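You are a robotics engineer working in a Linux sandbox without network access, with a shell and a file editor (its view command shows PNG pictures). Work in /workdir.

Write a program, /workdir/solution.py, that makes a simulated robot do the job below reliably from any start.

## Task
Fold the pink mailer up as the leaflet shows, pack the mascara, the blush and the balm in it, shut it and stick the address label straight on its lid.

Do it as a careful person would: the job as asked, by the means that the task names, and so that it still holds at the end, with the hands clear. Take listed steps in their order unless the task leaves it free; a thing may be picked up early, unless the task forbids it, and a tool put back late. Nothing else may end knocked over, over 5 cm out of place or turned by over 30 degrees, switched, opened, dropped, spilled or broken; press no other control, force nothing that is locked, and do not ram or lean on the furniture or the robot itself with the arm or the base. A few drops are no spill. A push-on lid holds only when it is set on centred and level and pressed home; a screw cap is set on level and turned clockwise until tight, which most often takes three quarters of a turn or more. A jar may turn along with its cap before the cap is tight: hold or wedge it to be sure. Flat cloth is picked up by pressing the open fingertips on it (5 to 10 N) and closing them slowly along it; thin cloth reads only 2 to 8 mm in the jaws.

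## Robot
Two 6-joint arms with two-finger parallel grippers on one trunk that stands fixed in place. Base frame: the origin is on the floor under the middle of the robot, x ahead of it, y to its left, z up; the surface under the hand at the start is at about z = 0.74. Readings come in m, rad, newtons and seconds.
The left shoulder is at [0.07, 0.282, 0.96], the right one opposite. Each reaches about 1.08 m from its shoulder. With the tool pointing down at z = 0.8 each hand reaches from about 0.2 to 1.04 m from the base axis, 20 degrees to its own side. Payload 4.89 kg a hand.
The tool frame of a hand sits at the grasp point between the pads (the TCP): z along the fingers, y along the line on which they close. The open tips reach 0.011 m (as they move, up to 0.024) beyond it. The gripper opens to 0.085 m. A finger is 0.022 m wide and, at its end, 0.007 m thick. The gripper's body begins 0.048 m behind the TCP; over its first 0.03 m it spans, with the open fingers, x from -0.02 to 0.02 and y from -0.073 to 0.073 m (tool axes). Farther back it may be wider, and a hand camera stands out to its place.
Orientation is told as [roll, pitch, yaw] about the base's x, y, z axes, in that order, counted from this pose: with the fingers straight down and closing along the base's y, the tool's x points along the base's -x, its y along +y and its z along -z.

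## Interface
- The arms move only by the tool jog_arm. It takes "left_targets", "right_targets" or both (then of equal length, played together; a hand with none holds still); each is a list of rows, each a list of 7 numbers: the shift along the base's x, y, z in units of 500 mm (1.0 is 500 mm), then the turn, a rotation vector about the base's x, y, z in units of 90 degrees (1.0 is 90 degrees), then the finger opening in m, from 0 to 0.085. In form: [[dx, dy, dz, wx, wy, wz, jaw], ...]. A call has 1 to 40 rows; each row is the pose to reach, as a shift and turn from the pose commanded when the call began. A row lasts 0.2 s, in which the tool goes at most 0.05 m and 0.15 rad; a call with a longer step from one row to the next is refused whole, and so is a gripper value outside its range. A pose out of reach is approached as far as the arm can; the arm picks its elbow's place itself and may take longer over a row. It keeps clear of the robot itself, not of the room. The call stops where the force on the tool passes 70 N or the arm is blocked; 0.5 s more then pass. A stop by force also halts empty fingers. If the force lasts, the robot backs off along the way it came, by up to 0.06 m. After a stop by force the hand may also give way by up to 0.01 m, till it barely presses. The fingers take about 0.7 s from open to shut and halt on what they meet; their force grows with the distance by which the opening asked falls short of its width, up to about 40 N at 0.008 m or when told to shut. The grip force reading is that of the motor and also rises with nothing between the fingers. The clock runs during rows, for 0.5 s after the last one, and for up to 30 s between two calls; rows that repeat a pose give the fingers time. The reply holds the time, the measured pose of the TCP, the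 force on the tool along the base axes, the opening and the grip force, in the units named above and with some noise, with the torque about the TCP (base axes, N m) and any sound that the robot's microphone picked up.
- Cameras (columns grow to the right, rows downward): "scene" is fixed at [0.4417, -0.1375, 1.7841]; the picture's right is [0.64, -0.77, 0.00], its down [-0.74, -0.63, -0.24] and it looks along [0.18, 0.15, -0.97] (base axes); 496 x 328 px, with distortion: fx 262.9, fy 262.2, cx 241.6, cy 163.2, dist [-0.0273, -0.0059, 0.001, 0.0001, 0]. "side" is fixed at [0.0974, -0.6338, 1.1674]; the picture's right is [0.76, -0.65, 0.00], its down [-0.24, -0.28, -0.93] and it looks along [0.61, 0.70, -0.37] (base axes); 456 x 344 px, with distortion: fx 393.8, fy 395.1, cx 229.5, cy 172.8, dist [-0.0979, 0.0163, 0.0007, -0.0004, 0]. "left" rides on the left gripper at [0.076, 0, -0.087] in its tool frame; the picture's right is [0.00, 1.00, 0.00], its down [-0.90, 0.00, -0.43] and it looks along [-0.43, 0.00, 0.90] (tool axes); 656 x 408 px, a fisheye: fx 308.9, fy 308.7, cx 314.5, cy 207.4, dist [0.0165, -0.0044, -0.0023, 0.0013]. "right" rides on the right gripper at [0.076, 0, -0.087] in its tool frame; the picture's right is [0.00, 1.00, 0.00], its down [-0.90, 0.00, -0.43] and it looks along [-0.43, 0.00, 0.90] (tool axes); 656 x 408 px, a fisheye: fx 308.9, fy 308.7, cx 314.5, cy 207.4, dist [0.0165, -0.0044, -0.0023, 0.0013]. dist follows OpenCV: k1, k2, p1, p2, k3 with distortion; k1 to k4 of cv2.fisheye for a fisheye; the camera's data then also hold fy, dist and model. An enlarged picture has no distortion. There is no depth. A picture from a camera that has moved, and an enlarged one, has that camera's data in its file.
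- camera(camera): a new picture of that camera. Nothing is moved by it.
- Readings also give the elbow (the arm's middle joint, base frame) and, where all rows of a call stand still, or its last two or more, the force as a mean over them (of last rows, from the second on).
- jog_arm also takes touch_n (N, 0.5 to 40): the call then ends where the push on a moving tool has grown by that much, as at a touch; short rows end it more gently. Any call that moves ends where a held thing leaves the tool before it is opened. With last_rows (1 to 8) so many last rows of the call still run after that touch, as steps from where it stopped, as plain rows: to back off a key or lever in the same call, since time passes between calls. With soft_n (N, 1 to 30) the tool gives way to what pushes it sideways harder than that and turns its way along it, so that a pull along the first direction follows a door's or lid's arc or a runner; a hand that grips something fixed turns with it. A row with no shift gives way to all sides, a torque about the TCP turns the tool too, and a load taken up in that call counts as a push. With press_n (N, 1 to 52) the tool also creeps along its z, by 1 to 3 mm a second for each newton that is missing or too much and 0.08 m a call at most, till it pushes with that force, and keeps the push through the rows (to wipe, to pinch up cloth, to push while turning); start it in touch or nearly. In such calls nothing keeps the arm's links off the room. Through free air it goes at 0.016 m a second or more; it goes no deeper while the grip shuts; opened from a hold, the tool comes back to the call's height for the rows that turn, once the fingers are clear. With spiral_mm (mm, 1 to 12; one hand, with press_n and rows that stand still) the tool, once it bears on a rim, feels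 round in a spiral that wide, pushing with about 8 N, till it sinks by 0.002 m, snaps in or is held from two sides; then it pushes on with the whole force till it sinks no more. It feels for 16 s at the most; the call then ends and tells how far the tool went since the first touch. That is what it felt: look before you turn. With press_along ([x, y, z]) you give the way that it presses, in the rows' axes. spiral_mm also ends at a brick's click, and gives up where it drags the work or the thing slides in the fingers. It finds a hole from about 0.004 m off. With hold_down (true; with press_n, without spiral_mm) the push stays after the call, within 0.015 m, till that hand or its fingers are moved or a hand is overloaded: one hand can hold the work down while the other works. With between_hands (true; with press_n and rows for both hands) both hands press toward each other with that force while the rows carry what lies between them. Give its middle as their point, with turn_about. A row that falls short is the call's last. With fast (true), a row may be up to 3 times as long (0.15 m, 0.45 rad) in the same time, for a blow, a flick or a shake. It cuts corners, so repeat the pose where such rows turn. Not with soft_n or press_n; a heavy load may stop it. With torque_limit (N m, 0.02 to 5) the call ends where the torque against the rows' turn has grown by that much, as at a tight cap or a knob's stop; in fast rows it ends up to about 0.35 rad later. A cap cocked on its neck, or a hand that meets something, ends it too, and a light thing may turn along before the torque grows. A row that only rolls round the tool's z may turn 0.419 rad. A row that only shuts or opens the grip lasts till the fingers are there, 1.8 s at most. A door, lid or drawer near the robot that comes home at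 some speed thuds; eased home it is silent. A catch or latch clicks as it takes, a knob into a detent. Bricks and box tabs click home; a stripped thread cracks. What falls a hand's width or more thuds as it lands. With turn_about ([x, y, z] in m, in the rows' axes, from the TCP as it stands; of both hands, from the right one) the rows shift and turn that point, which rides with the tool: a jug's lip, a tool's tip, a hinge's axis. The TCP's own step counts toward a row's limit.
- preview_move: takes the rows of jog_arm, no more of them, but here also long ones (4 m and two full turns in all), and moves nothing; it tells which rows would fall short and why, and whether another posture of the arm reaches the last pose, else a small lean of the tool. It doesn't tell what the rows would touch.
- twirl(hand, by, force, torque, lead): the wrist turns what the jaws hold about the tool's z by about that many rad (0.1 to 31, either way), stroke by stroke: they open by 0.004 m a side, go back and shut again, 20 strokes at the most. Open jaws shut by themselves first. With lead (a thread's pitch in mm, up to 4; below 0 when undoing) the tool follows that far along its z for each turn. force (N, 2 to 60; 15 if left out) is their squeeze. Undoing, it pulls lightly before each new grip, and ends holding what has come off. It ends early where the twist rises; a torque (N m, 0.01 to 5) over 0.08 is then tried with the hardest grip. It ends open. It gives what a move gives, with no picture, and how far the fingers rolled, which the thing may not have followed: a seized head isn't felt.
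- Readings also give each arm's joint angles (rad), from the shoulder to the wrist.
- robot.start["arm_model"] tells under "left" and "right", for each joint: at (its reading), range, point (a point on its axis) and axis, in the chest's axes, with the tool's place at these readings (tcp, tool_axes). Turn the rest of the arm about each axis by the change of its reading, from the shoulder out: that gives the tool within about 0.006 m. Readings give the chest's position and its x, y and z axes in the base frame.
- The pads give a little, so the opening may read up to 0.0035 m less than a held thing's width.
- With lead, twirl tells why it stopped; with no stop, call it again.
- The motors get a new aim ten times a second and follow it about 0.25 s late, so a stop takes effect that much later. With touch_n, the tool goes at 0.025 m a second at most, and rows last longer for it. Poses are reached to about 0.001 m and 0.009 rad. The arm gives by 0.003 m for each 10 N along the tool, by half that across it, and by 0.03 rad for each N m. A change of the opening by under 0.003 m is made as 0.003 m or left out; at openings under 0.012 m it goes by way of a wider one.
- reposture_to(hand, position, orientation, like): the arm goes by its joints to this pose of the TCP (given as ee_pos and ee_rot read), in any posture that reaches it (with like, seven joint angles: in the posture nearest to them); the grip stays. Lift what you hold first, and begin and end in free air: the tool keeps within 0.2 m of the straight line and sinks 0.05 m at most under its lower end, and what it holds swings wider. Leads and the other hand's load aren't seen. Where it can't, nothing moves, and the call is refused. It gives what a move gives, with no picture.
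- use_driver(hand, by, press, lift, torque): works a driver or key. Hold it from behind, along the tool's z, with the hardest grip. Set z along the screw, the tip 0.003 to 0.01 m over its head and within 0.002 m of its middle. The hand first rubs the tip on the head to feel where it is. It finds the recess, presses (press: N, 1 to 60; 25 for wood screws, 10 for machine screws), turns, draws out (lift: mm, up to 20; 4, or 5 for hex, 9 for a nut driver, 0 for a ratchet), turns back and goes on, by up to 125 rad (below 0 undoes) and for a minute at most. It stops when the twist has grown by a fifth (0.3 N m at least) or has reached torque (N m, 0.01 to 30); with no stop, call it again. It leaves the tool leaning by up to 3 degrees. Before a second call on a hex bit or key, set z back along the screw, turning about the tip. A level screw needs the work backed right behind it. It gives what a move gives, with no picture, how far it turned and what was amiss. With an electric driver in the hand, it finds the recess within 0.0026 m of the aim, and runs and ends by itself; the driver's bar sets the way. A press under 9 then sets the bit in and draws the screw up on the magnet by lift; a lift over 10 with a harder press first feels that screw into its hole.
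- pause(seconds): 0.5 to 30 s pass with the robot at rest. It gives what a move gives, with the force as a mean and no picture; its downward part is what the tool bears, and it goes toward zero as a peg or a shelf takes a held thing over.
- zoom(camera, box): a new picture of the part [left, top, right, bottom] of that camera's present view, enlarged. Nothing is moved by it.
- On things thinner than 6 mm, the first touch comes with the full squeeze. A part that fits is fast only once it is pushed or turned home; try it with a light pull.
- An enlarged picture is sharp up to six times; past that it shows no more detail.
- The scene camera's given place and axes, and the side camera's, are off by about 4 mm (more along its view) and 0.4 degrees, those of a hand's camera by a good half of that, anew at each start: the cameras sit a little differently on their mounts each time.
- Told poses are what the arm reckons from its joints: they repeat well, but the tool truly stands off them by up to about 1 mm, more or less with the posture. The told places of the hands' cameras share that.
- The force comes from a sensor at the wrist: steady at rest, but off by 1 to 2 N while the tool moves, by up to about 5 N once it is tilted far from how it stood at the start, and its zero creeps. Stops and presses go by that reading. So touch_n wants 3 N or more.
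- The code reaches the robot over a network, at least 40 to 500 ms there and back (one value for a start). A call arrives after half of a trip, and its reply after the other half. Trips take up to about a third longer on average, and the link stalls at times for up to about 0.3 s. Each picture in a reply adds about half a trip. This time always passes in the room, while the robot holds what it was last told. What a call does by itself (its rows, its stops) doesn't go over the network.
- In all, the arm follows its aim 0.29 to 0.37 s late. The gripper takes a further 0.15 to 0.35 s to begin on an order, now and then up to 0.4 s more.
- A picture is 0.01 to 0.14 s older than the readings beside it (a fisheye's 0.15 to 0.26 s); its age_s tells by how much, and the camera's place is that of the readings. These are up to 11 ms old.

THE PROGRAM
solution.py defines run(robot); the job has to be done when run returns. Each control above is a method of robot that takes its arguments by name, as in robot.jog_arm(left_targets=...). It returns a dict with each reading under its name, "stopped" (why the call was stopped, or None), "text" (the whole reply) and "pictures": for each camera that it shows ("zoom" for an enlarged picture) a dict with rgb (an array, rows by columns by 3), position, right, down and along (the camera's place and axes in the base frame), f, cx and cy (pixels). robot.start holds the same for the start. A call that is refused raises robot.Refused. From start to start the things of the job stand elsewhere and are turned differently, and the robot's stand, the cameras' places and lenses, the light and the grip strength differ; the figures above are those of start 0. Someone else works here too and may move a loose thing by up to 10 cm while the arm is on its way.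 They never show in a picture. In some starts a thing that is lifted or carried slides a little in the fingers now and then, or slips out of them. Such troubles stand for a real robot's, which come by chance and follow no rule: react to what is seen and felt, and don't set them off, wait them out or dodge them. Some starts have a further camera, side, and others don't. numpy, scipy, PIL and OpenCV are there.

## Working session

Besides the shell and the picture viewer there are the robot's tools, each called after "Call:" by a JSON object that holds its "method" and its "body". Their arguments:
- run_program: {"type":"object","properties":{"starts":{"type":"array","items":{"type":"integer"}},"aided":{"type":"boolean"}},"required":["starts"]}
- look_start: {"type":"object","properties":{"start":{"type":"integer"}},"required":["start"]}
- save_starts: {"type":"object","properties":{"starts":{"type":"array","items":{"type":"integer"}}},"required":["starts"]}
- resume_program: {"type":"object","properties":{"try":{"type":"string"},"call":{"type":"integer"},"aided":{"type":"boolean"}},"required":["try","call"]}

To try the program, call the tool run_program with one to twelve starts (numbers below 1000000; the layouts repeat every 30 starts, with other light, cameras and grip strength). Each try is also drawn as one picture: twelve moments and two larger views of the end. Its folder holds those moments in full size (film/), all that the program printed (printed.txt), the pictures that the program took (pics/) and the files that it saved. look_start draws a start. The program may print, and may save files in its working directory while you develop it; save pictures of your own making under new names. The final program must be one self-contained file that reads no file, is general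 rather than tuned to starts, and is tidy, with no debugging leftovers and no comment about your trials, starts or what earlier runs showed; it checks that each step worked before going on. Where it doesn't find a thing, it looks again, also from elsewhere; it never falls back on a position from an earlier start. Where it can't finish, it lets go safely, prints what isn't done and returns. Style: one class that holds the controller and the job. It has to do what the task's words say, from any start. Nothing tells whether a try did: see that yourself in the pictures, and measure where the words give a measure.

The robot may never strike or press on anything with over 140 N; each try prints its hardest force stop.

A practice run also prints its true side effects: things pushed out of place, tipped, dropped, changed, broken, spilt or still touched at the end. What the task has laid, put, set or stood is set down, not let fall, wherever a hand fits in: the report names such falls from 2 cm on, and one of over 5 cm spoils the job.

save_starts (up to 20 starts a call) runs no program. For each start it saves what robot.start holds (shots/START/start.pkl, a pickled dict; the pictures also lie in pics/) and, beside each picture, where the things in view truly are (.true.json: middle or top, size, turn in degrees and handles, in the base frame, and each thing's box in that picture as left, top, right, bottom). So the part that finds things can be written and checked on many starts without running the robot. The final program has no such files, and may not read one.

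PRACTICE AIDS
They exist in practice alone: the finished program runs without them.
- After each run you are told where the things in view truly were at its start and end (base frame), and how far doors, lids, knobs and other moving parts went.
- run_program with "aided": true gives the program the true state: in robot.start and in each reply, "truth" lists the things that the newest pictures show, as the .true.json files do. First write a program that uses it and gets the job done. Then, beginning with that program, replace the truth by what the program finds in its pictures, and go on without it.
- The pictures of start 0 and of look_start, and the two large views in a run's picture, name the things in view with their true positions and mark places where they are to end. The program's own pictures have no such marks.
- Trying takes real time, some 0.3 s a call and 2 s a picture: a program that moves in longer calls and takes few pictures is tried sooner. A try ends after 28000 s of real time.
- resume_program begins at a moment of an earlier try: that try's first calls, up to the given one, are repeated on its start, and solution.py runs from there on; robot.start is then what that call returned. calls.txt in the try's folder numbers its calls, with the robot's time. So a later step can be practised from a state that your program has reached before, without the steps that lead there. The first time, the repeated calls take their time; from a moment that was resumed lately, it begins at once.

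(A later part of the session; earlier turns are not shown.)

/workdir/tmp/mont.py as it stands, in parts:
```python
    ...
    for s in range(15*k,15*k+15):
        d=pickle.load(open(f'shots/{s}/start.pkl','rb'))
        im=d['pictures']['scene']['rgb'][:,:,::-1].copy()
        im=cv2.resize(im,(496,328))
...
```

```bash
cd /workdir; ls runs/004_start0/pics/*.png; python3 -c "
import cv2,numpy as np,glob
f=sorted(glob.glob('runs/004_start0/pics/*zoom.png'))
im=[cv2.imread(x)[::-1,::-1] for x in f[:5]]
print([i.shape for i in im])
cv2.imwrite('tmp/a.png',np.vstack([np.hstack([im[4],im[3]]),np.hstack([im[2],im[1]])]))
"
```

```text
runs/004_start0/pics/000_left.png
runs/004_start0/pics/000_right.png
runs/004_start0/pics/000_scene.png
runs/004_start0/pics/000_side.png
runs/004_start0/pics/002_left.png
runs/004_start0/pics/003_zoom.png
runs/004_start0/pics/004_zoom.png
runs/004_start0/pics/005_zoom.png
runs/004_start0/pics/006_zoom.png
runs/004_start0/pics/007_zoom.png
runs/004_start0/pics/011_left.png
runs/004_start0/pics/012_zoom.png
runs/004_start0/pics/014_left.png
runs/004_start0/pics/015_zoom.png
runs/004_start0/pics/019_left.png
runs/004_start0/pics/020_zoom.png
runs/004_start0/pics/023_left.png
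runs/004_start0/pics/025_zoom.png
runs/004_start0/pics/027_left.png
runs/004_start0/pics/028_zoom.png
runs/004_start0/pics/030_left.png
runs/004_start0/pics/031_zoom.png
runs/004_start0/pics/035_right.png
runs/004_start0/pics/036_zoom.png
runs/004_start0/pics/037_zoom.png
[(656, 656, 3), (656, 656, 3), (656, 656, 3), (656, 656, 3), (656, 656, 3)]
```

View /workdir/tmp/a.png

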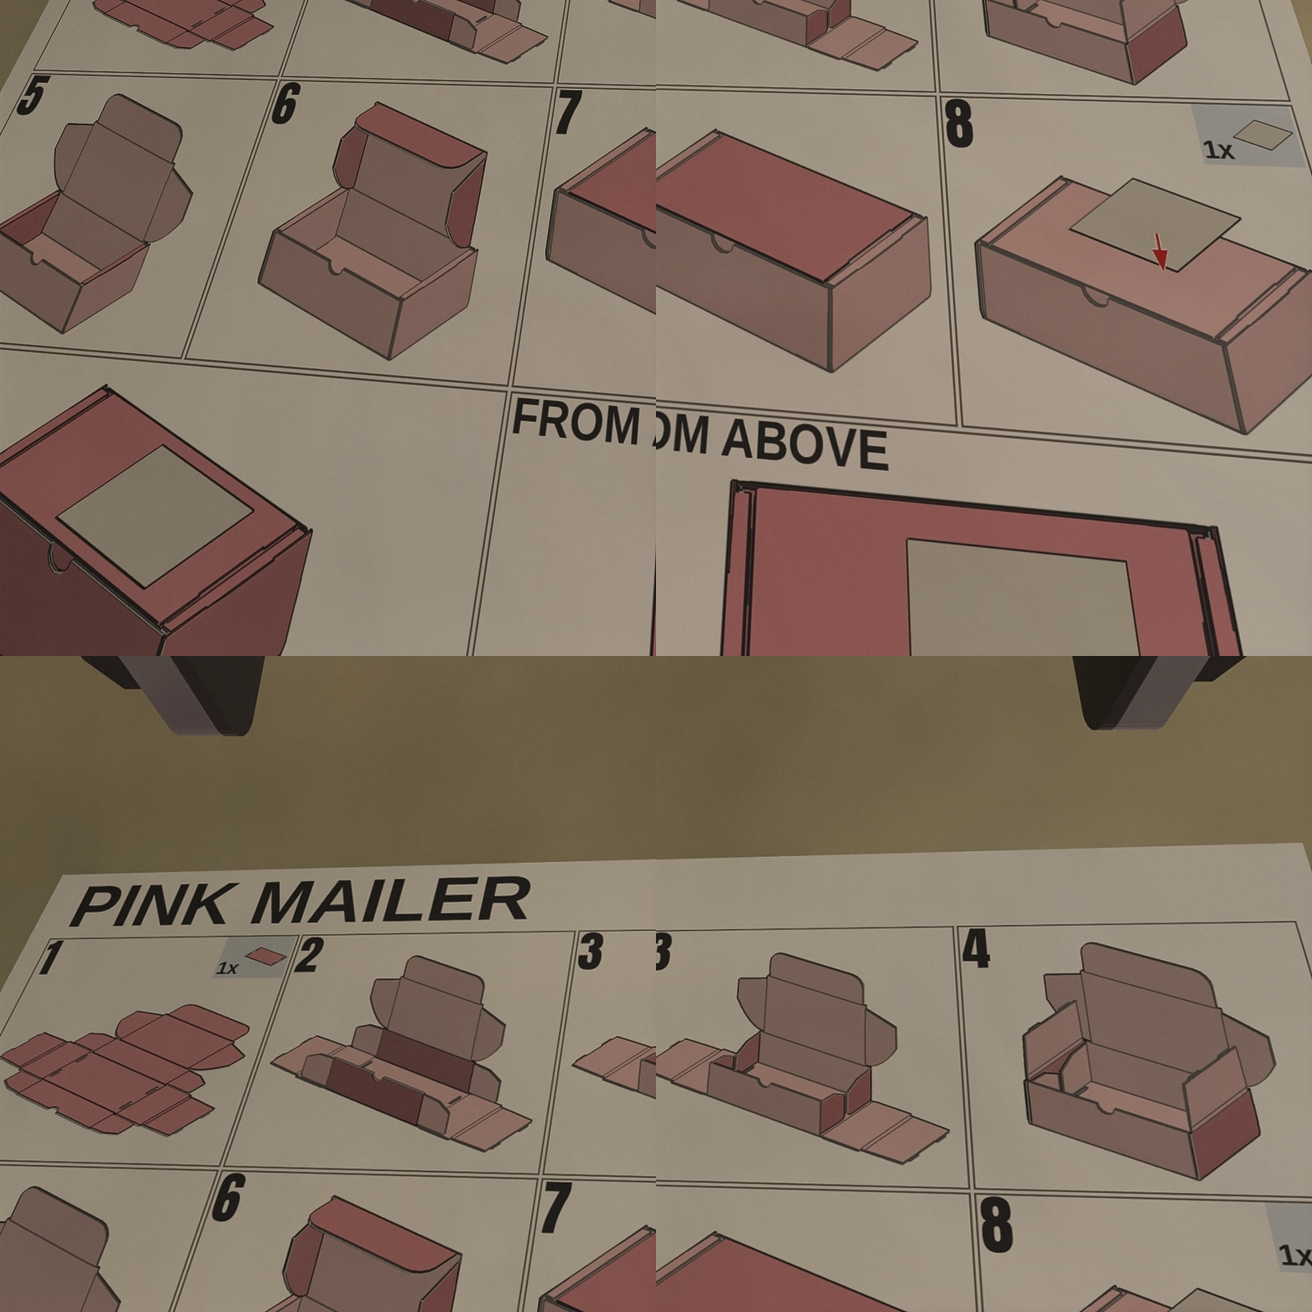

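```bash
cd /workdir; cat > tmp/vis.py <<'E'
import numpy as np, cv2, json
def load(f):
    c=json.load(open(f[:-4]+'.json')); c={k:(np.array(v) if isinstance(v,list) else v) for k,v in c.items()}
    c['rgb']=cv2.imread(f)[:,:,::-1].copy(); return c
def project(c,P):
    d=P-c['position']
    x=d@c['right'];y=d@c['down'];z=d@c['along']
    m=c.get('model'); fy=c.get('fy',c['f'])
    if m=='fisheye':
        r=np.hypot(x,y); t=np.arctan2(r,z); k=c['dist']; t2=t*t
        s=t*(1+t2*(k[0]+t2*(k[1]+t2*(k[2]+t2*k[3]))))/np.maximum(r,1e-9)
        u,v=x*s,y*s
    else:
        z=np.maximum(z,1e-3);u,v=x/z,y/z
        if m=='radial':
            k1,k2,p1,p2,k3=c['dist'];r2=np.minimum(u*u+v*v,2);g=1+r2*(k1+r2*(k2+r2*k3))
            u,v=u*g+2*p1*u*v+p2*(r2+2*u*u),v*g+p1*(r2+2*v*v)+2*p2*u*v
    return np.stack([c['f']*u+c['cx'],fy*v+c['cy']],-1)
def ortho(c,o,ex,ey,xr,yr,res):
    xs=np.arange(xr[0],xr[1],res); ys=np.arange(yr[1],yr[0],-res)
    P=np.asarray(o)+xs[None,:,None]*np.asarray(ex)+ys[:,None,None]*np.asarray(ey)
    uv=project(c,P).astype(np.float32)
    return cv2.remap(c['rgb'],uv[...,0],uv[...,1],cv2.INTER_LINEAR)
E
python3 - <<'E'
import sys; sys.path.insert(0,'tmp')
from vis import *
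a=np.radians(-96.2); ex=np.array([np.cos(a),np.sin(a),0]); ey=np.array([-np.sin(a),np.cos(a),0])
o=np.array([0.607,0.121,0.743])
res=0.0004
acc=None
import glob
best=None
for n in ['012','015','020','025','028','031']:
    c=load(f'runs/004_start0/pics/{n}_zoom.png')
    im=ortho(c,o,ex,ey,(-.26,.26),(-.15,.31),res)
    xs=np.arange(-.26,.26,res); ys=np.arange(.31,-.15,-res)
    P=o+xs[None,:,None]*ex+ys[:,None,None]*ey
    uv=project(c,P)
    d=np.linalg.norm(P-c['position'],axis=-1)+10*((uv<2).any(-1)|(uv[...,0]>653)|(uv[...,1]>570))
    if best is None: best=d;acc=im
    else:
        m=d<best; acc[m]=im[m]; best=np.minimum(best,d)
acc=acc[:,:,::-1].copy()
for x in np.arange(-.25,.26,.05):
    u=int((x+.26)/res); cv2.line(acc,(u,0),(u,15),(255,0,0)); cv2.putText(acc,'%d'%round(x*1000),(u-10,30),0,.45,(255,0,0))
for y in np.arange(-.1,.31,.05):
    v=int((.31-y)/res); cv2.line(acc,(0,v),(15,v),(255,0,0)); cv2.putText(acc,'%d'%round(y*1000),(18,v+4),0,.45,(255,0,0))
cv2.imwrite('tmp/blank.png',acc)
cv2.imwrite('tmp/a.png',np.hstack([cv2.imread('runs/004_start0/pics/036_zoom.png'),cv2.resize(cv2.imread('runs/004_start0/pics/037_zoom.png'),(656,656))]))
E
```

```text
(no output)
```

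View /workdir/tmp/blank.png

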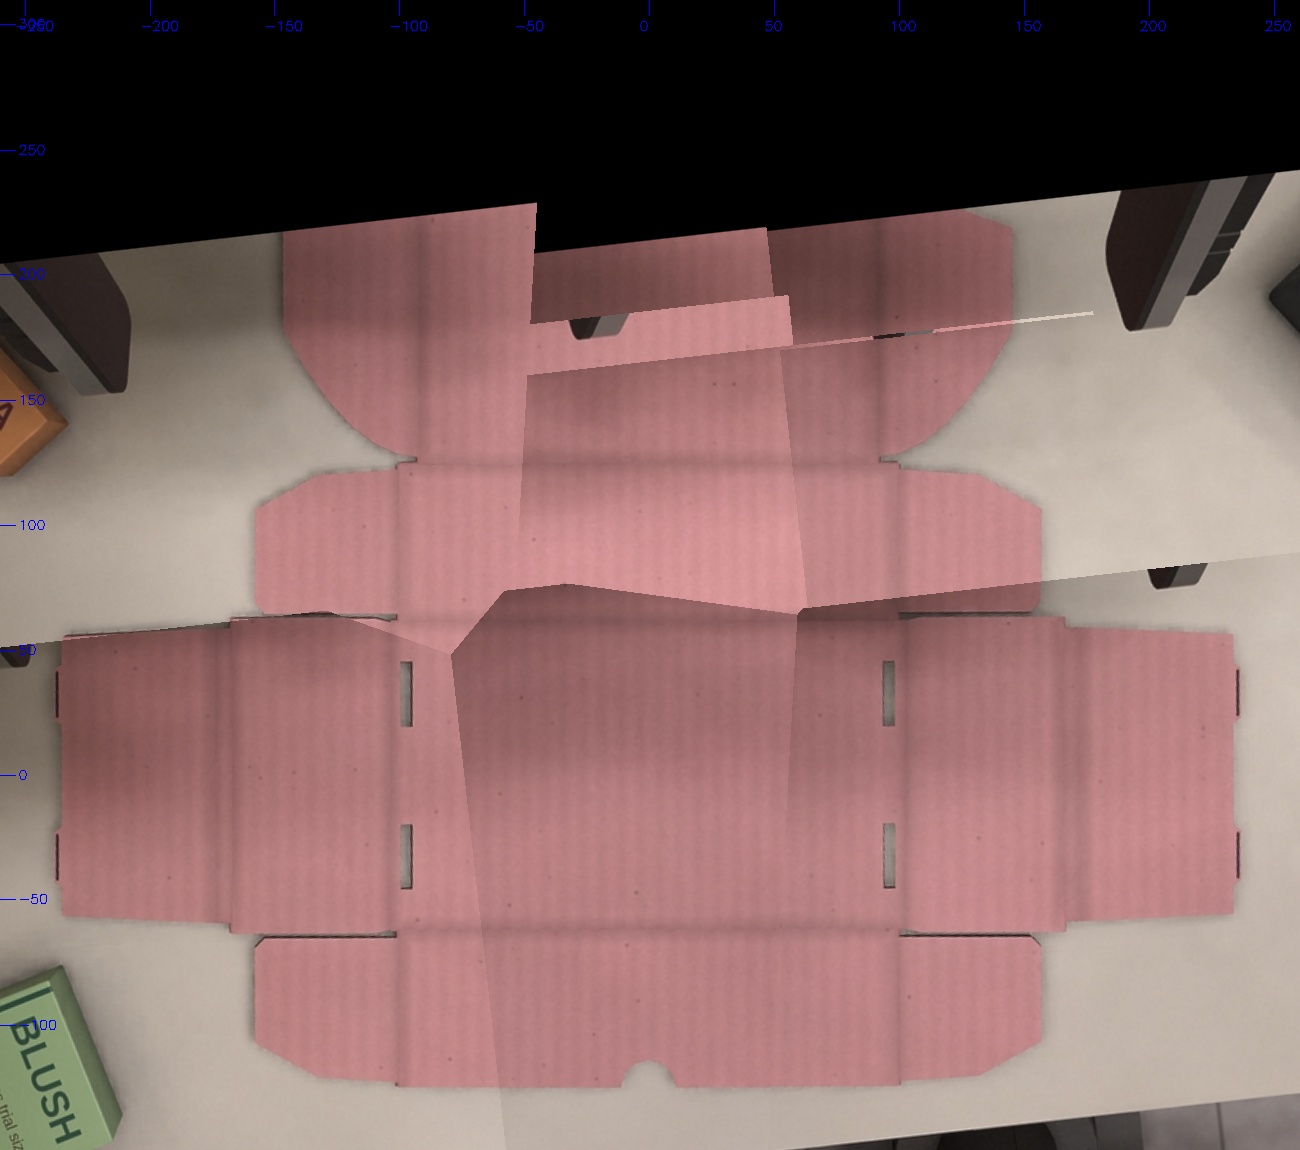

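View /workdir/tmp/a.png

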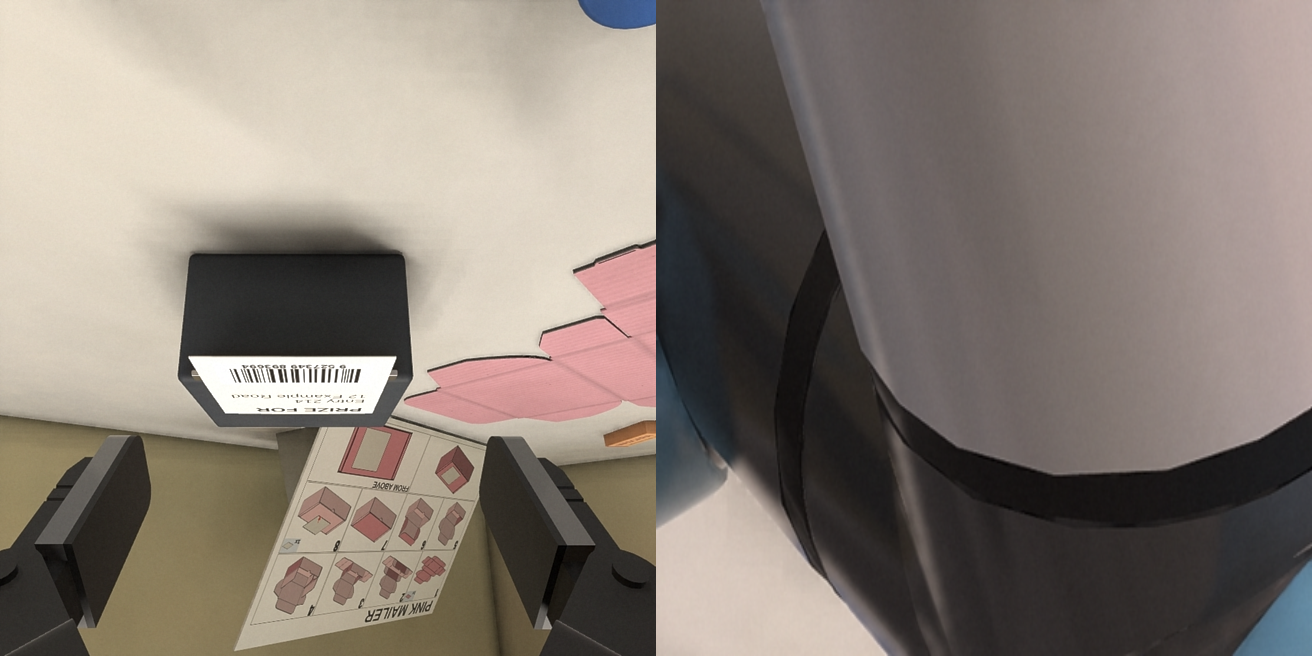

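```bash
cd /workdir; python3 - <<'E'
import sys; sys.path.insert(0,'tmp')
from vis import *
import pickle
ims=[]
for s in range(30):
    d=pickle.load(open(f'shots/{s}/start.pkl','rb'))
    c=d['pictures']['scene']
    im=ortho(c,[0,0,0.74],[0,-1,0],[1,0,0],(-.7,.65),(.25,1.25),0.0045)[:,:,::-1].copy()
    im=cv2.convertScaleAbs(im,alpha=1.3)
    for x in np.arange(.3,1.25,.1):
        v=int((1.25-x)/.0045); cv2.line(im,(0,v),(6,v),(0,255,255)); cv2.line(im,(152,v),(158,v),(255,0,0))
    cv2.putText(im,str(s),(5,20),0,0.7,(0,255,255),2)
    ims.append(im[:222,:300])
cv2.imwrite('tmp/a.png',np.vstack([np.hstack(ims[i*5:i*5+5]) for i in range(6)]))
a=np.radians(-96.2); ex=np.array([np.cos(a),np.sin(a),0]); ey=np.array([-np.sin(a),np.cos(a),0])
o=np.array([0.607,0.121,0.743])
c=load('runs/003_start0/pics/003_zoom.png')
im=ortho(c,o,ex,ey,(-.18,.18),(.1,.32),0.0004)
cv2.imwrite('tmp/b.png',im[:,:,::-1])
E
```

```text
(no output)
```

View /workdir/tmp/a.png

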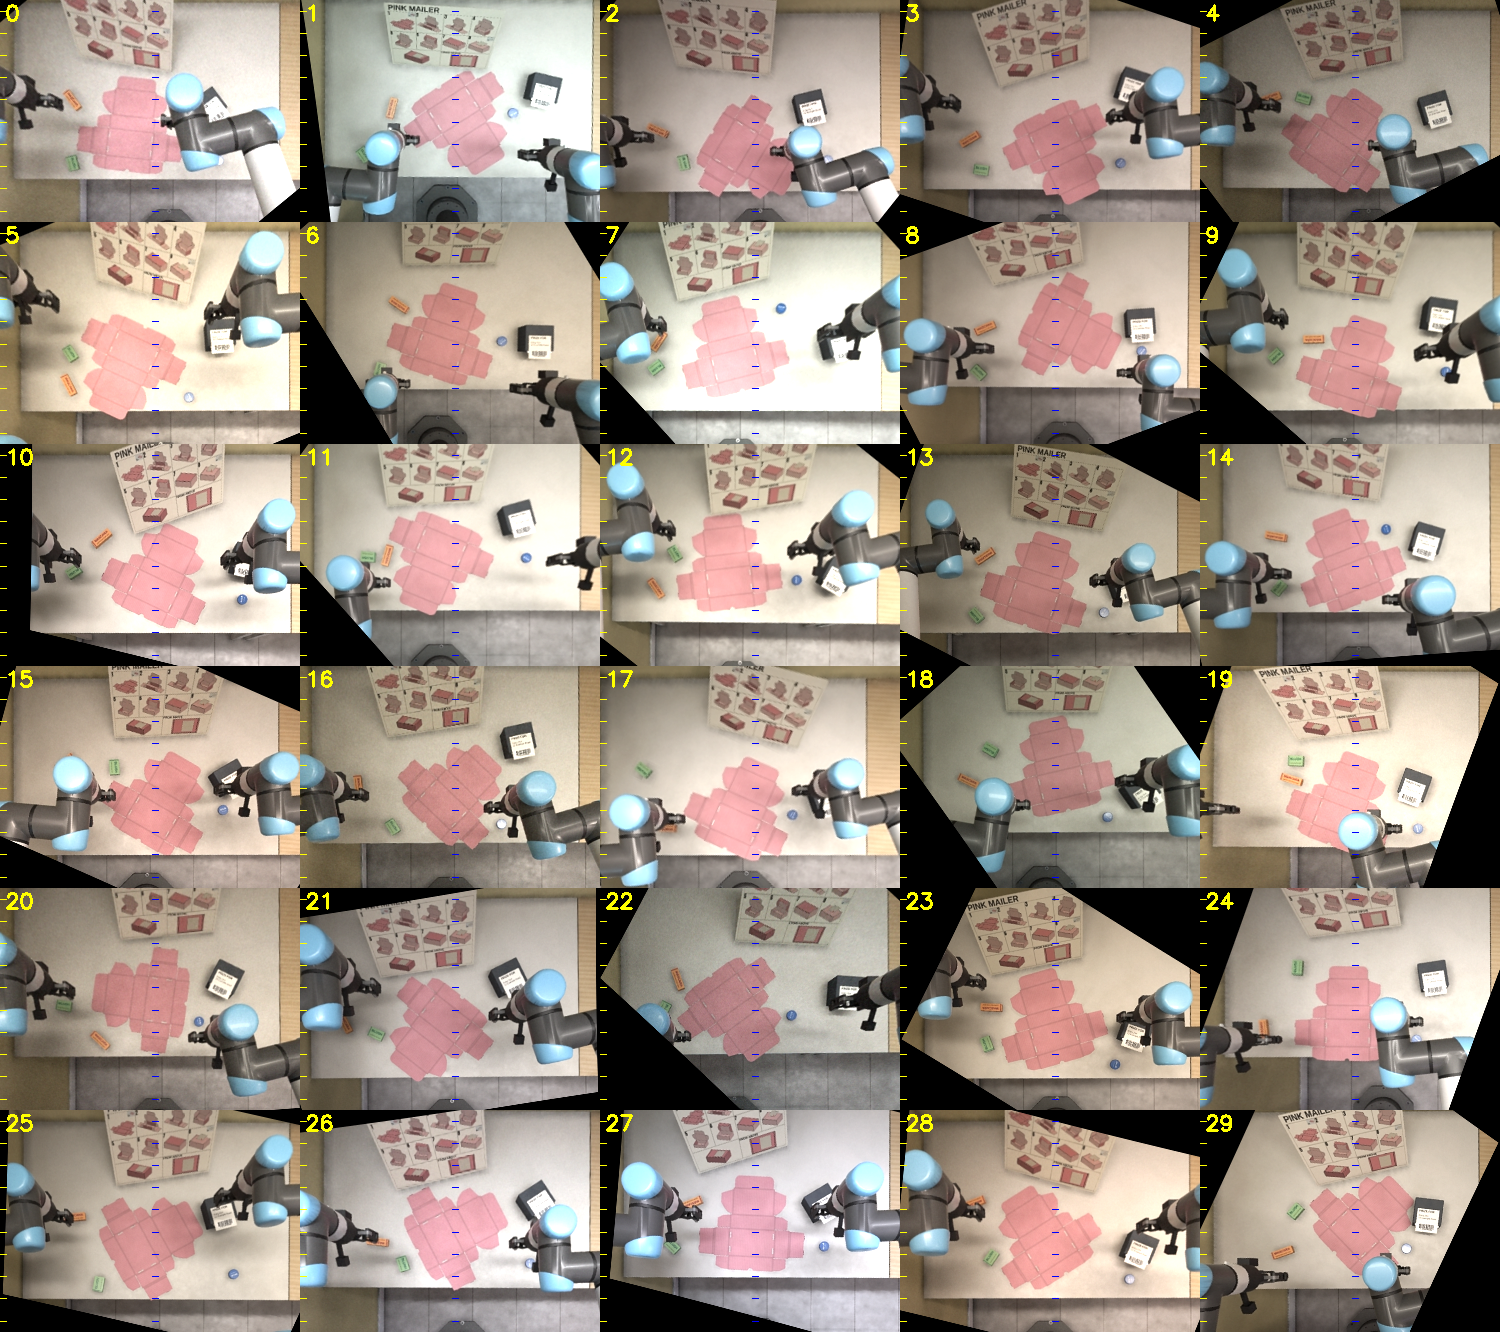

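View /workdir/tmp/b.png

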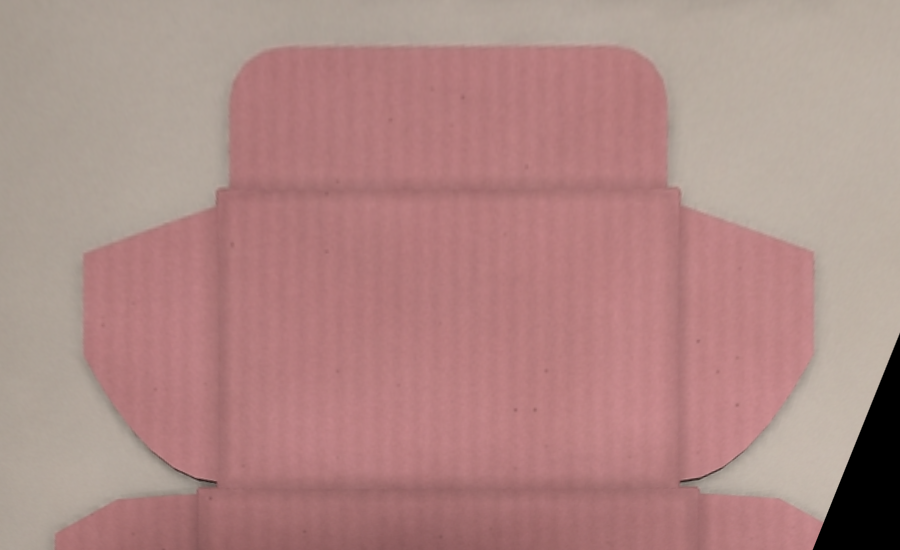

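```bash
cd /workdir
cat > core.py <<'E'
import numpy as np, cv2, time
from scipy.spatial.transform import Rotation as Rot
DOWN=np.diag([-1.,1.,-1.])
TIP=0.024
def unit(v):
    v=np.asarray(v,float); return v/np.linalg.norm(v)
def rot(axis,deg): return Rot.from_rotvec(unit(axis)*np.radians(deg)).as_matrix()
X,Y,Z=np.eye(3)
class Base:
    def __init__(s,robot):
        s.robot=robot; s.last=robot.start
        s.cmd={}; s.jaw={}
        for h in('left','right'):
            s.sync(h); s.jaw[h]=float(np.clip(s.last[h+'_gripper_width'],0,.085))
            if s.jaw[h]<0.004: s.jaw[h]=0.
        s.o=np.zeros(3); s.M=np.eye(3)
    def meas(s,h):
        return np.array(s.last[h+'_ee_pos']),Rot.from_euler('xyz',s.last[h+'_ee_rot']).as_matrix()@DOWN
    def sync(s,h): s.cmd[h]=s.meas(h)
    def frame(s,x,y,yaw,z=0.74):
        s.o=np.array([x,y,z]); s.M=rot(Z,yaw)
    def pose(s,p,cam=-90,lean=(0,0),jaw=None,tip=TIP):
        """tip at p (mm, mailer frame); cam = bearing of camera side; lean=(bearing the hand leans to, deg)"""
        R=rot(Z,cam+180)@DOWN
        b=np.radians(lean[0]); R=rot([-np.sin(b),np.cos(b),0],lean[1])@R
        R=s.M@R
        return (s.o+s.M@(np.array(p)/1000.)-R[:,2]*tip,R,jaw)
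    def where(s,h,tip=TIP):
        p,R=s.meas(h); return s.M.T@(p+R[:,2]*tip-s.o)*1000
    def force(s,h): return s.M.T@np.array(s.last[h+'_wrist_force'])
    def move(s,left=None,right=None,step=0.04,turn=0.13,rest=0,**kw):
        paths={h:(k if isinstance(k,list) else [k]) for h,k in(('left',left),('right',right)) if k is not None}
        n=max(len(k) for k in paths.values())
        at={h:(*s.cmd[h],s.jaw[h]) for h in paths}; rows={h:[] for h in paths}
        for i in range(n):
            leg={}
            for h,k in paths.items():
                p,R,j=k[min(i,len(k)-1)]
                leg[h]=(p-at[h][0],Rot.from_matrix(R@at[h][1].T).as_rotvec(),at[h][2] if j is None else j)
            m=int(np.ceil(max(max(np.linalg.norm(d)/step,np.linalg.norm(w)/turn,1) for d,w,_ in leg.values())))
            for h,(d,w,j) in leg.items():
                p,R,_=at[h]
                rows[h]+=[(p+d*t/m,Rot.from_rotvec(w*t/m).as_matrix()@R,j) for t in range(1,m+1)]
                at[h]=rows[h][-1]
        for h in rows: rows[h]+=rows[h][-1:]*rest
        total=len(next(iter(rows.values())))
        for a in range(0,total,40):
            args={}
            for h in rows:
                p0,R0=s.cmd[h]
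                args[h+'_targets']=[[*map(float,(p-p0)/.5),*map(float,Rot.from_matrix(R@R0.T).as_rotvec()/(np.pi/2)),float(j)] for p,R,j in rows[h][a:a+40]]
            s.last=s.robot.jog_arm(**args,**kw)
            for h in rows:
                p,R,s.jaw[h]=rows[h][a:a+40][-1]; s.cmd[h]=(p,R)
                if s.last['stopped'] or 'press_n' in kw or 'soft_n' in kw: s.sync(h)
            if s.last['stopped']: break
        return s.last['stopped']
    def shift(s,h,d,jaw=None):
        p,R=s.cmd[h]; return (p+s.M@np.array(d)/1000.,R,jaw)
    # ---- dev
    def log(s,tag='',hands=('left','right')):
        t=[f"{tag} t={s.last['t']:.0f}"]
        for h in hands: t.append(f"{h[0].upper()}{np.round(s.where(h),1).tolist()} F{np.round(s.force(h),1).tolist()} w{s.last[h+'_gripper_width']*1000:.1f}")
        if s.last['stopped']: t.append('STOP '+s.last['stopped'][:70])
        for l in s.last['text'].split('\n'):
            if 'sound' in l or 'click' in l or 'short' in l or 'heard' in l: t.append(l[:110])
        print(' '.join(t).replace(', ',','))
    def truth(s,tag='',full=False):
        T=s.last.get('truth') or []
        o=[]
        for t in T:
            n=t['name']
            if n=='pink mailer': o.append(f"M{t['centre']} {t['yaw']} tilt{t['tilt']}")
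            elif 'now' in t:
                if full or abs(t['now'])>0.5: o.append(''.join(w[0] for w in n.split()[2:-1]).upper()+n.split()[-1][:4]+f"={t['now']:.0f}")
        print('   ',tag,' '.join(o))
    def look(s,cam,box=None):
        s.last=s.robot.zoom(camera=cam,box=box) if box else s.robot.camera(camera=cam)
        return s.last['pictures']['zoom' if box else cam]
E
cat > exp.py <<'E'
def run(robot):
    s=Base(robot); s.frame(0.607,0.121,-96.2)
    P=s.pose
    s.move(left=P([-50,-135,120],cam=180,jaw=0),right=P([70,10,120],cam=-90,lean=(20,30),jaw=0)); s.log('above')
    s.move(left=P([-50,-135,15],cam=180),right=P([70,10,20],cam=-90,lean=(20,30)),rest=2); s.log('near')
    s.sync('right')
    s.move(right=s.shift('right',[0,0,-25]),touch_n=8,step=0.002); s.log('hold')
    s.move(left=s.shift('left',[0,0,-20]),touch_n=4,step=0.002); s.log('table')
    s.move(left=s.shift('left',[0,0,2]),rest=2); s.log('up')
    s.look('side',[100,140,280,270]); s.truth(full=True)
    s.move(left=s.shift('left',[0,15,0]),touch_n=3,step=0.001); s.log('edge')
    s.move(left=s.shift('left',[0,0,0]),rest=2); s.log('edge')
    L=63.5
    p0=s.cmd['left']
    for a in (5,10,20,30,45,60):
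        d=s.M@np.array([0,L*(1-np.cos(np.radians(a))),L*np.sin(np.radians(a))])/1000
        s.move(left=(p0[0]+d,p0[1],None),step=0.003,rest=2); s.log(str(a)); s.truth()
        if a in(20,60): s.look('side',[100,140,280,270]); s.truth()
    s.look('left')
    s.move(left=s.shift('left',[0,-60,0]),step=0.01,rest=2); s.log('back'); s.truth()
    s.look('side',[100,140,280,270]); s.truth()
E
cat core.py exp.py > solution.py
```

```text
(no output)
```

Call:
{"method": "run_program", "body": {"starts": [0], "aided": true}}

```text
start 0: the program ran to its end; ended at 31 s after 19 calls; force stops 0; side effects: gv box is still touched; picture: runs/005_start0/film.png
truly, at the start (base frame, m): pink mailer middle [0.607, 0.121, 0.741], turned -96.0 degrees; mascara middle [0.802, 0.377, 0.749], turned -144.0 degrees; pink mailer inside top [0.611, 0.12, 0.743], turned -96.0 degrees; blush middle [0.52, 0.375, 0.748], turned -165.0 degrees; balm middle [0.535, -0.276, 0.748], turned 145.0 degrees; address label middle [0.731, -0.249, 0.815], turned -53.0 degrees; pink mailer left inner wall middle [0.629, 0.324, 0.741], turned to 0.0 degrees (shut 90.0, open 0.0); pink mailer left wall top middle [0.626, 0.29, 0.741], turned to 0.0 degrees (shut 90.0, open 0.0); pink mailer left back ear middle [0.712, 0.237, 0.741], turned to 0.0 degrees (shut 90.0, open 0.0); pink mailer left outer wall middle [0.622, 0.255, 0.741], turned to 0.0 degrees (shut 90.0, open 0.0); pink mailer right inner wall middle [0.585, -0.082, 0.741], turned to 0.0 degrees (shut 90.0, open 0.0); pink mailer right wall top middle [0.589, -0.048, 0.741], turned to 0.0 degrees (shut 90.0, open 0.0); label feeder middle [0.759, -0.229, 0.777], turned -53.0 degrees; pink mailer left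 lid wing middle [0.804, 0.215, 0.741], turned to 0.0 degrees (shut 90.0, open 0.0); pink mailer right outer wall middle [0.592, -0.013, 0.741], turned to 0.0 degrees (shut 90.0, open 0.0); pink mailer left front ear middle [0.53, 0.257, 0.741], turned to -0.0 degrees (shut 90.0, open 0.0)
truly, at the end (base frame, m): pink mailer middle [0.608, 0.121, 0.741], turned -96.0 degrees; mascara middle [0.802, 0.377, 0.749], turned -144.0 degrees; pink mailer inside top [0.612, 0.12, 0.743], turned -96.0 degrees; blush middle [0.52, 0.375, 0.748], turned -165.0 degrees; balm middle [0.535, -0.276, 0.748], turned 145.0 degrees; address label middle [0.731, -0.249, 0.815], turned -53.0 degrees; pink mailer right outer wall middle [0.593, -0.014, 0.741], turned to -0.0 degrees (shut 90.0, open 0.0); pink mailer right wall top middle [0.589, -0.048, 0.741], turned to -0.0 degrees (shut 90.0, open 0.0); pink mailer right back ear middle [0.685, -0.016, 0.742], turned to 0.0 degrees (shut 90.0, open 0.0); pink mailer front wall middle [0.515, 0.131, 0.741], turned to -0.0 degrees (shut 90.0, open 0.0); pink mailer back wall middle [0.7, 0.11, 0.741], turned to -0.0 degrees (shut 90.0, open 0.0); pink mailer right front ear middle [0.502, 0.004, 0.742], turned to 0.0 degrees (shut 90.0, open 0.0); pink mailer right inner wall middle [0.585, -0.082, 0.741], turned to 0.0 degrees (shut 90.0, open 0.0); pink mailer left front ear middle [0.53, 0.257, 0.742], turned to 0.0 degrees (shut 90.0, open 0.0); pink mailer right lid wing middle [0.779, -0.015, 0.742], turned to 0.0 degrees (shut 90.0, open 0.0); pink mailer lid middle [0.791, 0.1, 0.741], turned to 0.0 degrees (shut 90.0, open 0.0)
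truly, parts that move: pink mailer left inner wall turns from 90 (shut) to 0 (open) degrees: 0 at the start, 0 to 0 on the way, 0 at the end; pink mailer left wall top turns from 90 (shut) to 0 (open) degrees: 0 at the start, 0 to 0 on the way, 0 at the end; pink mailer left back ear turns from 90 (shut) to 0 (open) degrees: 0 at the start, 0 to 0 on the way, 0 at the end; pink mailer left outer wall turns from 90 (shut) to 0 (open) degrees: 0 at the start, 0 to 0 on the way, -0 at the end; pink mailer right inner wall turns from 90 (shut) to 0 (open) degrees: 0 at the start, 0 to 0 on the way, 0 at the end; pink mailer right wall top turns from 90 (shut) to 0 (open) degrees: 0 at the start, 0 to 0 on the way, -0 at the end; pink mailer left lid wing turns from 90 (shut) to 0 (open) degrees: 0 at the start, 0 to 0 on the way, 0 at the end; pink mailer right outer wall turns from 90 (shut) to 0 (open) degrees: 0 at the start, 0 to 0 on the way, -0 at the end
above t=3 L[-50.4,-135.4,119.9] F[-0.6,0.1,0.0] w0.0 R[69.8,9.6,119.9] F[-0.9,-0.1,0.6] w0.0
near t=5 L[-50.0,-134.9,15.0] F[-0.3,-0.1,0.3] w0.0 R[69.8,9.9,19.8] F[-1.1,0.1,0.7] w0.0
hold t=8 L[-50.1,-135.0,15.1] F[-0.5,-0.2,0.3] w0.0 R[69.8,10.1,6.1] F[-1.2,0.1,3.3] w0.0 STOP stopped in row 11 (right hand): the force on the tool changed by as mu
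table t=11 L[-49.9,-135.4,0.1] F[-0.5,-0.4,0.8] w0.0 R[69.8,10.1,6.4] F[-1.7,0.4,2.1] w0.0 STOP stopped in row 11 (left hand): the force on the tool changed by as muc
up t=12 L[-50.1,-135.5,1.9] F[-0.5,-0.3,0.1] w0.0 R[69.8,10.1,6.5] F[-1.5,0.3,1.7] w0.0
     M[0.607, 0.121, 0.741] -96.0 tilt0 ROwall=0 Fwall=0 LFear=0 RWtop=-0 RBear=0 Bwall=-0 RFear=0 RIwall=-0 LOwall=0 RLwing=0
edge t=14 L[-50.0,-128.5,2.5] F[-0.2,-0.3,0.5] w0.0 R[70.0,10.1,6.6] F[-1.4,0.5,1.0] w0.0 STOP stopped in row 9 (left hand): the force on the tool changed by as much
edge t=16 L[-50.0,-128.5,2.1] F[-0.8,-0.4,2.0] w0.0 R[70.1,9.9,6.5] F[-1.2,0.2,0.9] w0.0
5 t=17 L[-50.1,-128.9,6.9] F[-0.3,-0.0,-0.2] w0.0 R[70.1,10.0,6.5] F[-1.2,0.3,0.8] w0.0
     M[0.608, 0.121, 0.742] -96.0 tilt0
10 t=19 L[-49.5,-128.1,12.3] F[-0.7,-0.4,-0.4] w0.0 R[70.1,10.0,6.5] F[-1.1,0.2,1.0] w0.0
     M[0.608, 0.121, 0.742] -96.0 tilt0
20 t=21 L[-50.4,-125.2,23.5] F[-0.7,-0.3,-0.1] w0.0 R[70.1,10.0,6.5] F[-1.2,0.3,0.9] w0.0
     M[0.608, 0.121, 0.741] -96.0 tilt0
     M[0.608, 0.121, 0.741] -96.0 tilt0
30 t=23 L[-50.1,-120.5,33.5] F[-0.5,-0.1,-0.1] w0.0 R[70.1,10.0,6.5] F[-1.2,0.3,0.9] w0.0
     M[0.608, 0.121, 0.741] -96.0 tilt0
45 t=25 L[-49.9,-110.2,46.7] F[-0.8,-0.3,-0.6] w0.0 R[70.1,10.0,6.5] F[-1.3,0.2,0.9] w0.0
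     M[0.608, 0.121, 0.741] -96.0 tilt0
60 t=28 L[-50.3,-97.1,56.3] F[-0.4,-0.6,-0.2] w0.0 R[70.1,10.0,6.5] F[-1.3,0.2,1.0] w0.0
     M[0.608, 0.121, 0.741] -96.0 tilt0
     M[0.608, 0.121, 0.741] -96.0 tilt0
back t=30 L[-50.1,-156.8,56.7] F[-0.5,0.1,0.0] w0.0 R[70.1,10.0,6.5] F[-1.0,0.1,1.0] w0.0
     M[0.608, 0.121, 0.741] -96.0 tilt0
     M[0.608, 0.121, 0.741] -96.0 tilt0
```

```bash
cd /workdir; cat > exp.py <<'E'
def run(robot):
    s=Base(robot); s.frame(0.607,0.121,-96.2)
    P=s.pose
    s.move(left=P([-50,-135,120],cam=180,jaw=0),right=P([70,10,120],cam=-90,lean=(20,30),jaw=0))
    s.move(left=P([-50,-135,6],cam=180),right=P([70,10,9],cam=-90,lean=(20,30)),rest=2); s.log('near')
    s.move(right=s.shift('right',[0,0,0]),rest=6,press_n=15,press_along=[0,0,-1],hold_down=True); s.log('hold'); print(s.last['text'][:200], s.last['text'][-200:])
    s.move(left=P([-50,-135,1.0],cam=180),rest=2); s.log('table')
    s.move(left=P([-50,-130,1.0],cam=180),rest=2); s.log('e130')
    s.move(left=P([-50,-129,1.0],cam=180),rest=2); s.log('e129')
    s.move(left=P([-50,-128,1.0],cam=180),rest=2); s.log('e128')
    s.look('left',[230,200,400,340]); s.truth()
    L=63.5
    p0=s.cmd['left']
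    for a in (2,5,10,20,30,45,60):
        d=s.M@np.array([0,L*(1-np.cos(np.radians(a))),L*np.sin(np.radians(a))])/1000
        s.move(left=(p0[0]+d,p0[1],None),step=0.003,rest=2); s.log(str(a)); s.truth()
        if a in(20,60): s.look('left',[230,200,400,340]); s.truth()
    s.move(left=s.shift('left',[0,-60,0]),step=0.01,rest=2); s.log('back'); s.truth()
    s.look('side',[100,140,280,270]); s.truth()
E
cat core.py exp.py > solution.py
```

```text
(no output)
```

Call:
{"method": "run_program", "body": {"starts": [0], "aided": true}}

```text
start 0: the program ran to its end; ended at 29 s after 19 calls; force stops 0; side effects: gv box is still touched; picture: runs/006_start0/film.png
truly, at the start (base frame, m): pink mailer middle [0.607, 0.121, 0.741], turned -96.0 degrees; mascara middle [0.802, 0.377, 0.749], turned -144.0 degrees; pink mailer inside top [0.611, 0.12, 0.743], turned -96.0 degrees; blush middle [0.52, 0.375, 0.748], turned -165.0 degrees; balm middle [0.535, -0.276, 0.748], turned 145.0 degrees; address label middle [0.731, -0.249, 0.815], turned -53.0 degrees; pink mailer left inner wall middle [0.629, 0.324, 0.741], turned to 0.0 degrees (shut 90.0, open 0.0); pink mailer left wall top middle [0.626, 0.29, 0.741], turned to 0.0 degrees (shut 90.0, open 0.0); pink mailer left back ear middle [0.712, 0.237, 0.741], turned to 0.0 degrees (shut 90.0, open 0.0); pink mailer left outer wall middle [0.622, 0.255, 0.741], turned to 0.0 degrees (shut 90.0, open 0.0); pink mailer right inner wall middle [0.585, -0.082, 0.741], turned to 0.0 degrees (shut 90.0, open 0.0); pink mailer right wall top middle [0.589, -0.048, 0.741], turned to 0.0 degrees (shut 90.0, open 0.0); label feeder middle [0.759, -0.229, 0.777], turned -53.0 degrees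; pink mailer left lid wing middle [0.804, 0.215, 0.741], turned to 0.0 degrees (shut 90.0, open 0.0); pink mailer right outer wall middle [0.592, -0.013, 0.741], turned to 0.0 degrees (shut 90.0, open 0.0); pink mailer left front ear middle [0.53, 0.257, 0.741], turned to -0.0 degrees (shut 90.0, open 0.0)
truly, at the end (base frame, m): pink mailer middle [0.607, 0.121, 0.741], turned -96.0 degrees; mascara middle [0.802, 0.377, 0.749], turned -144.0 degrees; pink mailer inside top [0.611, 0.121, 0.743], turned -96.0 degrees; blush middle [0.52, 0.375, 0.748], turned -165.0 degrees; balm middle [0.535, -0.276, 0.748], turned 145.0 degrees; address label middle [0.731, -0.249, 0.815], turned -53.0 degrees; pink mailer right outer wall middle [0.593, -0.013, 0.742], turned to 0.0 degrees (shut 90.0, open 0.0); pink mailer right wall top middle [0.589, -0.048, 0.742], turned to -0.0 degrees (shut 90.0, open 0.0); pink mailer right back ear middle [0.685, -0.016, 0.742], turned to 0.0 degrees (shut 90.0, open 0.0); pink mailer front wall middle [0.515, 0.131, 0.742], turned to 0.0 degrees (shut 90.0, open 0.0); pink mailer back wall middle [0.7, 0.111, 0.741], turned to 0.0 degrees (shut 90.0, open 0.0); pink mailer right front ear middle [0.503, 0.004, 0.742], turned to 0.0 degrees (shut 90.0, open 0.0); pink mailer right inner wall middle [0.585, -0.082, 0.742], turned to -0.0 degrees (shut 90.0, open 0.0); pink mailer left front ear middle [0.53, 0.258, 0.742], turned to 0.0 degrees (shut 90.0, open 0.0); pink mailer right lid wing middle [0.779, -0.014, 0.742], turned to 0.0 degrees (shut 90.0, open 0.0); pink mailer lid middle [0.791, 0.101, 0.741], turned to -0.0 degrees (shut 90.0, open 0.0)
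truly, parts that move: pink mailer left inner wall turns from 90 (shut) to 0 (open) degrees: 0 at the start, 0 to 0 on the way, 0 at the end; pink mailer left wall top turns from 90 (shut) to 0 (open) degrees: 0 at the start, 0 to 0 on the way, -0 at the end; pink mailer left back ear turns from 90 (shut) to 0 (open) degrees: 0 at the start, 0 to 0 on the way, 0 at the end; pink mailer left outer wall turns from 90 (shut) to 0 (open) degrees: 0 at the start, 0 to 0 on the way, 0 at the end; pink mailer right inner wall turns from 90 (shut) to 0 (open) degrees: 0 at the start, 0 to 0 on the way, -0 at the end; pink mailer right wall top turns from 90 (shut) to 0 (open) degrees: 0 at the start, 0 to 0 on the way, -0 at the end; pink mailer left lid wing turns from 90 (shut) to 0 (open) degrees: 0 at the start, 0 to 0 on the way, 0 at the end; pink mailer right outer wall turns from 90 (shut) to 0 (open) degrees: 0 at the start, 0 to 0 on the way, 0 at the end
near t=5 L[-50.4,-135.4,6.3] F[-0.2,-0.3,0.2] w0.0 R[69.8,9.9,9.0] F[-0.7,0.0,0.5] w0.0
hold t=7 L[-50.4,-135.6,6.6] F[-0.5,-0.3,0.3] w0.0 R[69.8,10.1,4.9] F[1.0,-4.3,14.7] w0.0
t: 7.2
left_ee_pos: [0.4777, 0.1857, 0.7706]
left_ee_rot: [-0.002, 0.002, -1.679]
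left_wrist_force: [-0.2, 0.5, 0.3]
left_mean force: [-0.09, 0.46, 0.27]
left_ft_torque: [-0.08, -0.06, 0.01]
left_grip  -0.3159, 1.2618]
right joints allow a turn about the tool's z of: [2.618, -3.491]
chest position: [-0.0005, -0.0, 0.9601]
chest axes: [[1.0, 0.0, 0.0004], [0.0, 1.0, 0.0001], [-0.0004, -0.0001, 1.0]]
table t=8 L[-49.5,-135.3,1.1] F[-0.5,-0.3,0.3] w0.0 R[69.8,10.1,4.9] F[0.6,-4.1,14.8] w0.0
e130 t=10 L[-50.3,-130.3,1.5] F[-0.1,-0.5,0.2] w0.0 R[69.8,10.1,4.9] F[0.7,-4.0,14.8] w0.0
e129 t=11 L[-50.3,-129.4,2.0] F[-0.3,-0.9,1.0] w0.0 R[69.8,10.2,4.9] F[0.6,-3.9,14.8] w0.0
e128 t=13 L[-50.0,-128.8,2.4] F[-0.0,-2.4,3.3] w0.0 R[69.8,10.2,4.9] F[0.6,-3.6,14.6] w0.0
     M[0.607, 0.121, 0.741] -96.0 tilt0
2 t=14 L[-49.9,-128.0,3.6] F[-0.3,-0.2,-0.1] w0.0 R[69.8,10.2,4.9] F[0.7,-3.5,14.8] w0.0
     M[0.607, 0.121, 0.741] -96.0 tilt0
5 t=16 L[-50.1,-128.4,6.6] F[-0.2,-0.1,0.4] w0.0 R[69.8,10.2,4.9] F[0.7,-3.5,14.8] w0.0
     M[0.607, 0.121, 0.741] -96.0 tilt0
10 t=17 L[-50.0,-127.3,12.2] F[-0.7,-0.1,0.1] w0.0 R[69.7,10.3,5.0] F[0.6,-3.9,14.6] w0.0
     M[0.607, 0.121, 0.741] -96.0 tilt0
20 t=19 L[-49.7,-124.2,22.8] F[0.0,-0.2,-0.1] w0.0 R[69.7,10.3,5.0] F[0.3,-3.5,14.6] w0.0
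     M[0.607, 0.121, 0.741] -96.0 tilt0
     M[0.607, 0.121, 0.741] -96.0 tilt0
30 t=21 L[-50.3,-120.2,32.9] F[-0.4,-0.0,0.0] w0.0 R[69.6,10.3,5.0] F[0.6,-3.4,14.5] w0.0
     M[0.607, 0.121, 0.741] -96.0 tilt0
45 t=24 L[-50.1,-109.7,46.2] F[-0.7,-0.7,-0.1] w0.0 R[69.6,10.3,5.0] F[0.4,-3.3,14.8] w0.0
     M[0.607, 0.121, 0.741] -96.0 tilt0
60 t=26 L[-49.7,-96.4,56.2] F[-0.4,-0.7,-0.4] w0.0 R[69.6,10.4,5.0] F[0.4,-3.3,14.7] w0.0
     M[0.607, 0.121, 0.741] -96.0 tilt0
     M[0.607, 0.121, 0.741] -96.0 tilt0
back t=28 L[-50.0,-156.7,56.3] F[-0.3,0.2,-0.1] w0.0 R[69.6,10.4,5.0] F[0.4,-3.3,14.6] w0.0
     M[0.607, 0.121, 0.741] -96.0 tilt0
     M[0.607, 0.121, 0.741] -96.0 tilt0
```

```bash
cd /workdir; cat > tmp/m.py <<'E'
import sys,glob,cv2,numpy as np,os
# usage: m.py [run|last] pattern cols size
run=sys.argv[1]
if run=='last': run=sorted(glob.glob('runs/*'),key=lambda p:int(os.path.basename(p).split('_')[0]))[-1]
else: run=glob.glob(f'runs/{int(run):03d}_*')[0]
f=[]
for pat in sys.argv[2].split(','): f+=glob.glob(f'{run}/{pat}')
f=sorted(x for x in f if '/000_' not in x)
cols=int(sys.argv[3]); w=int(sys.argv[4])
if len(sys.argv)>5: f=eval('f['+sys.argv[5]+']')
ims=[]
for x in f:
    im=cv2.imread(x); k=w/im.shape[1]; im=cv2.resize(im,None,fx=k,fy=k,interpolation=cv2.INTER_AREA)[:,:w]
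    if im.mean()<110: im=cv2.convertScaleAbs(im,alpha=min(1.8,115/im.mean()))
    cv2.putText(im,os.path.basename(x)[:-4],(4,16),0,.5,(0,255,255),1); ims.append(im)
h=max(i.shape[0] for i in ims)
ims=[cv2.copyMakeBorder(i,0,h-i.shape[0],0,w-i.shape[1],0) for i in ims]
while len(ims)%cols: ims.append(np.zeros_like(ims[0]))
cv2.imwrite('tmp/a.png',np.vstack([np.hstack(ims[i:i+cols]) for i in range(0,len(ims),cols)]))
print(run,len(f))
E
python3 tmp/m.py last 'pics/*.png' 4 380
```

```text
runs/006_start0 4
```

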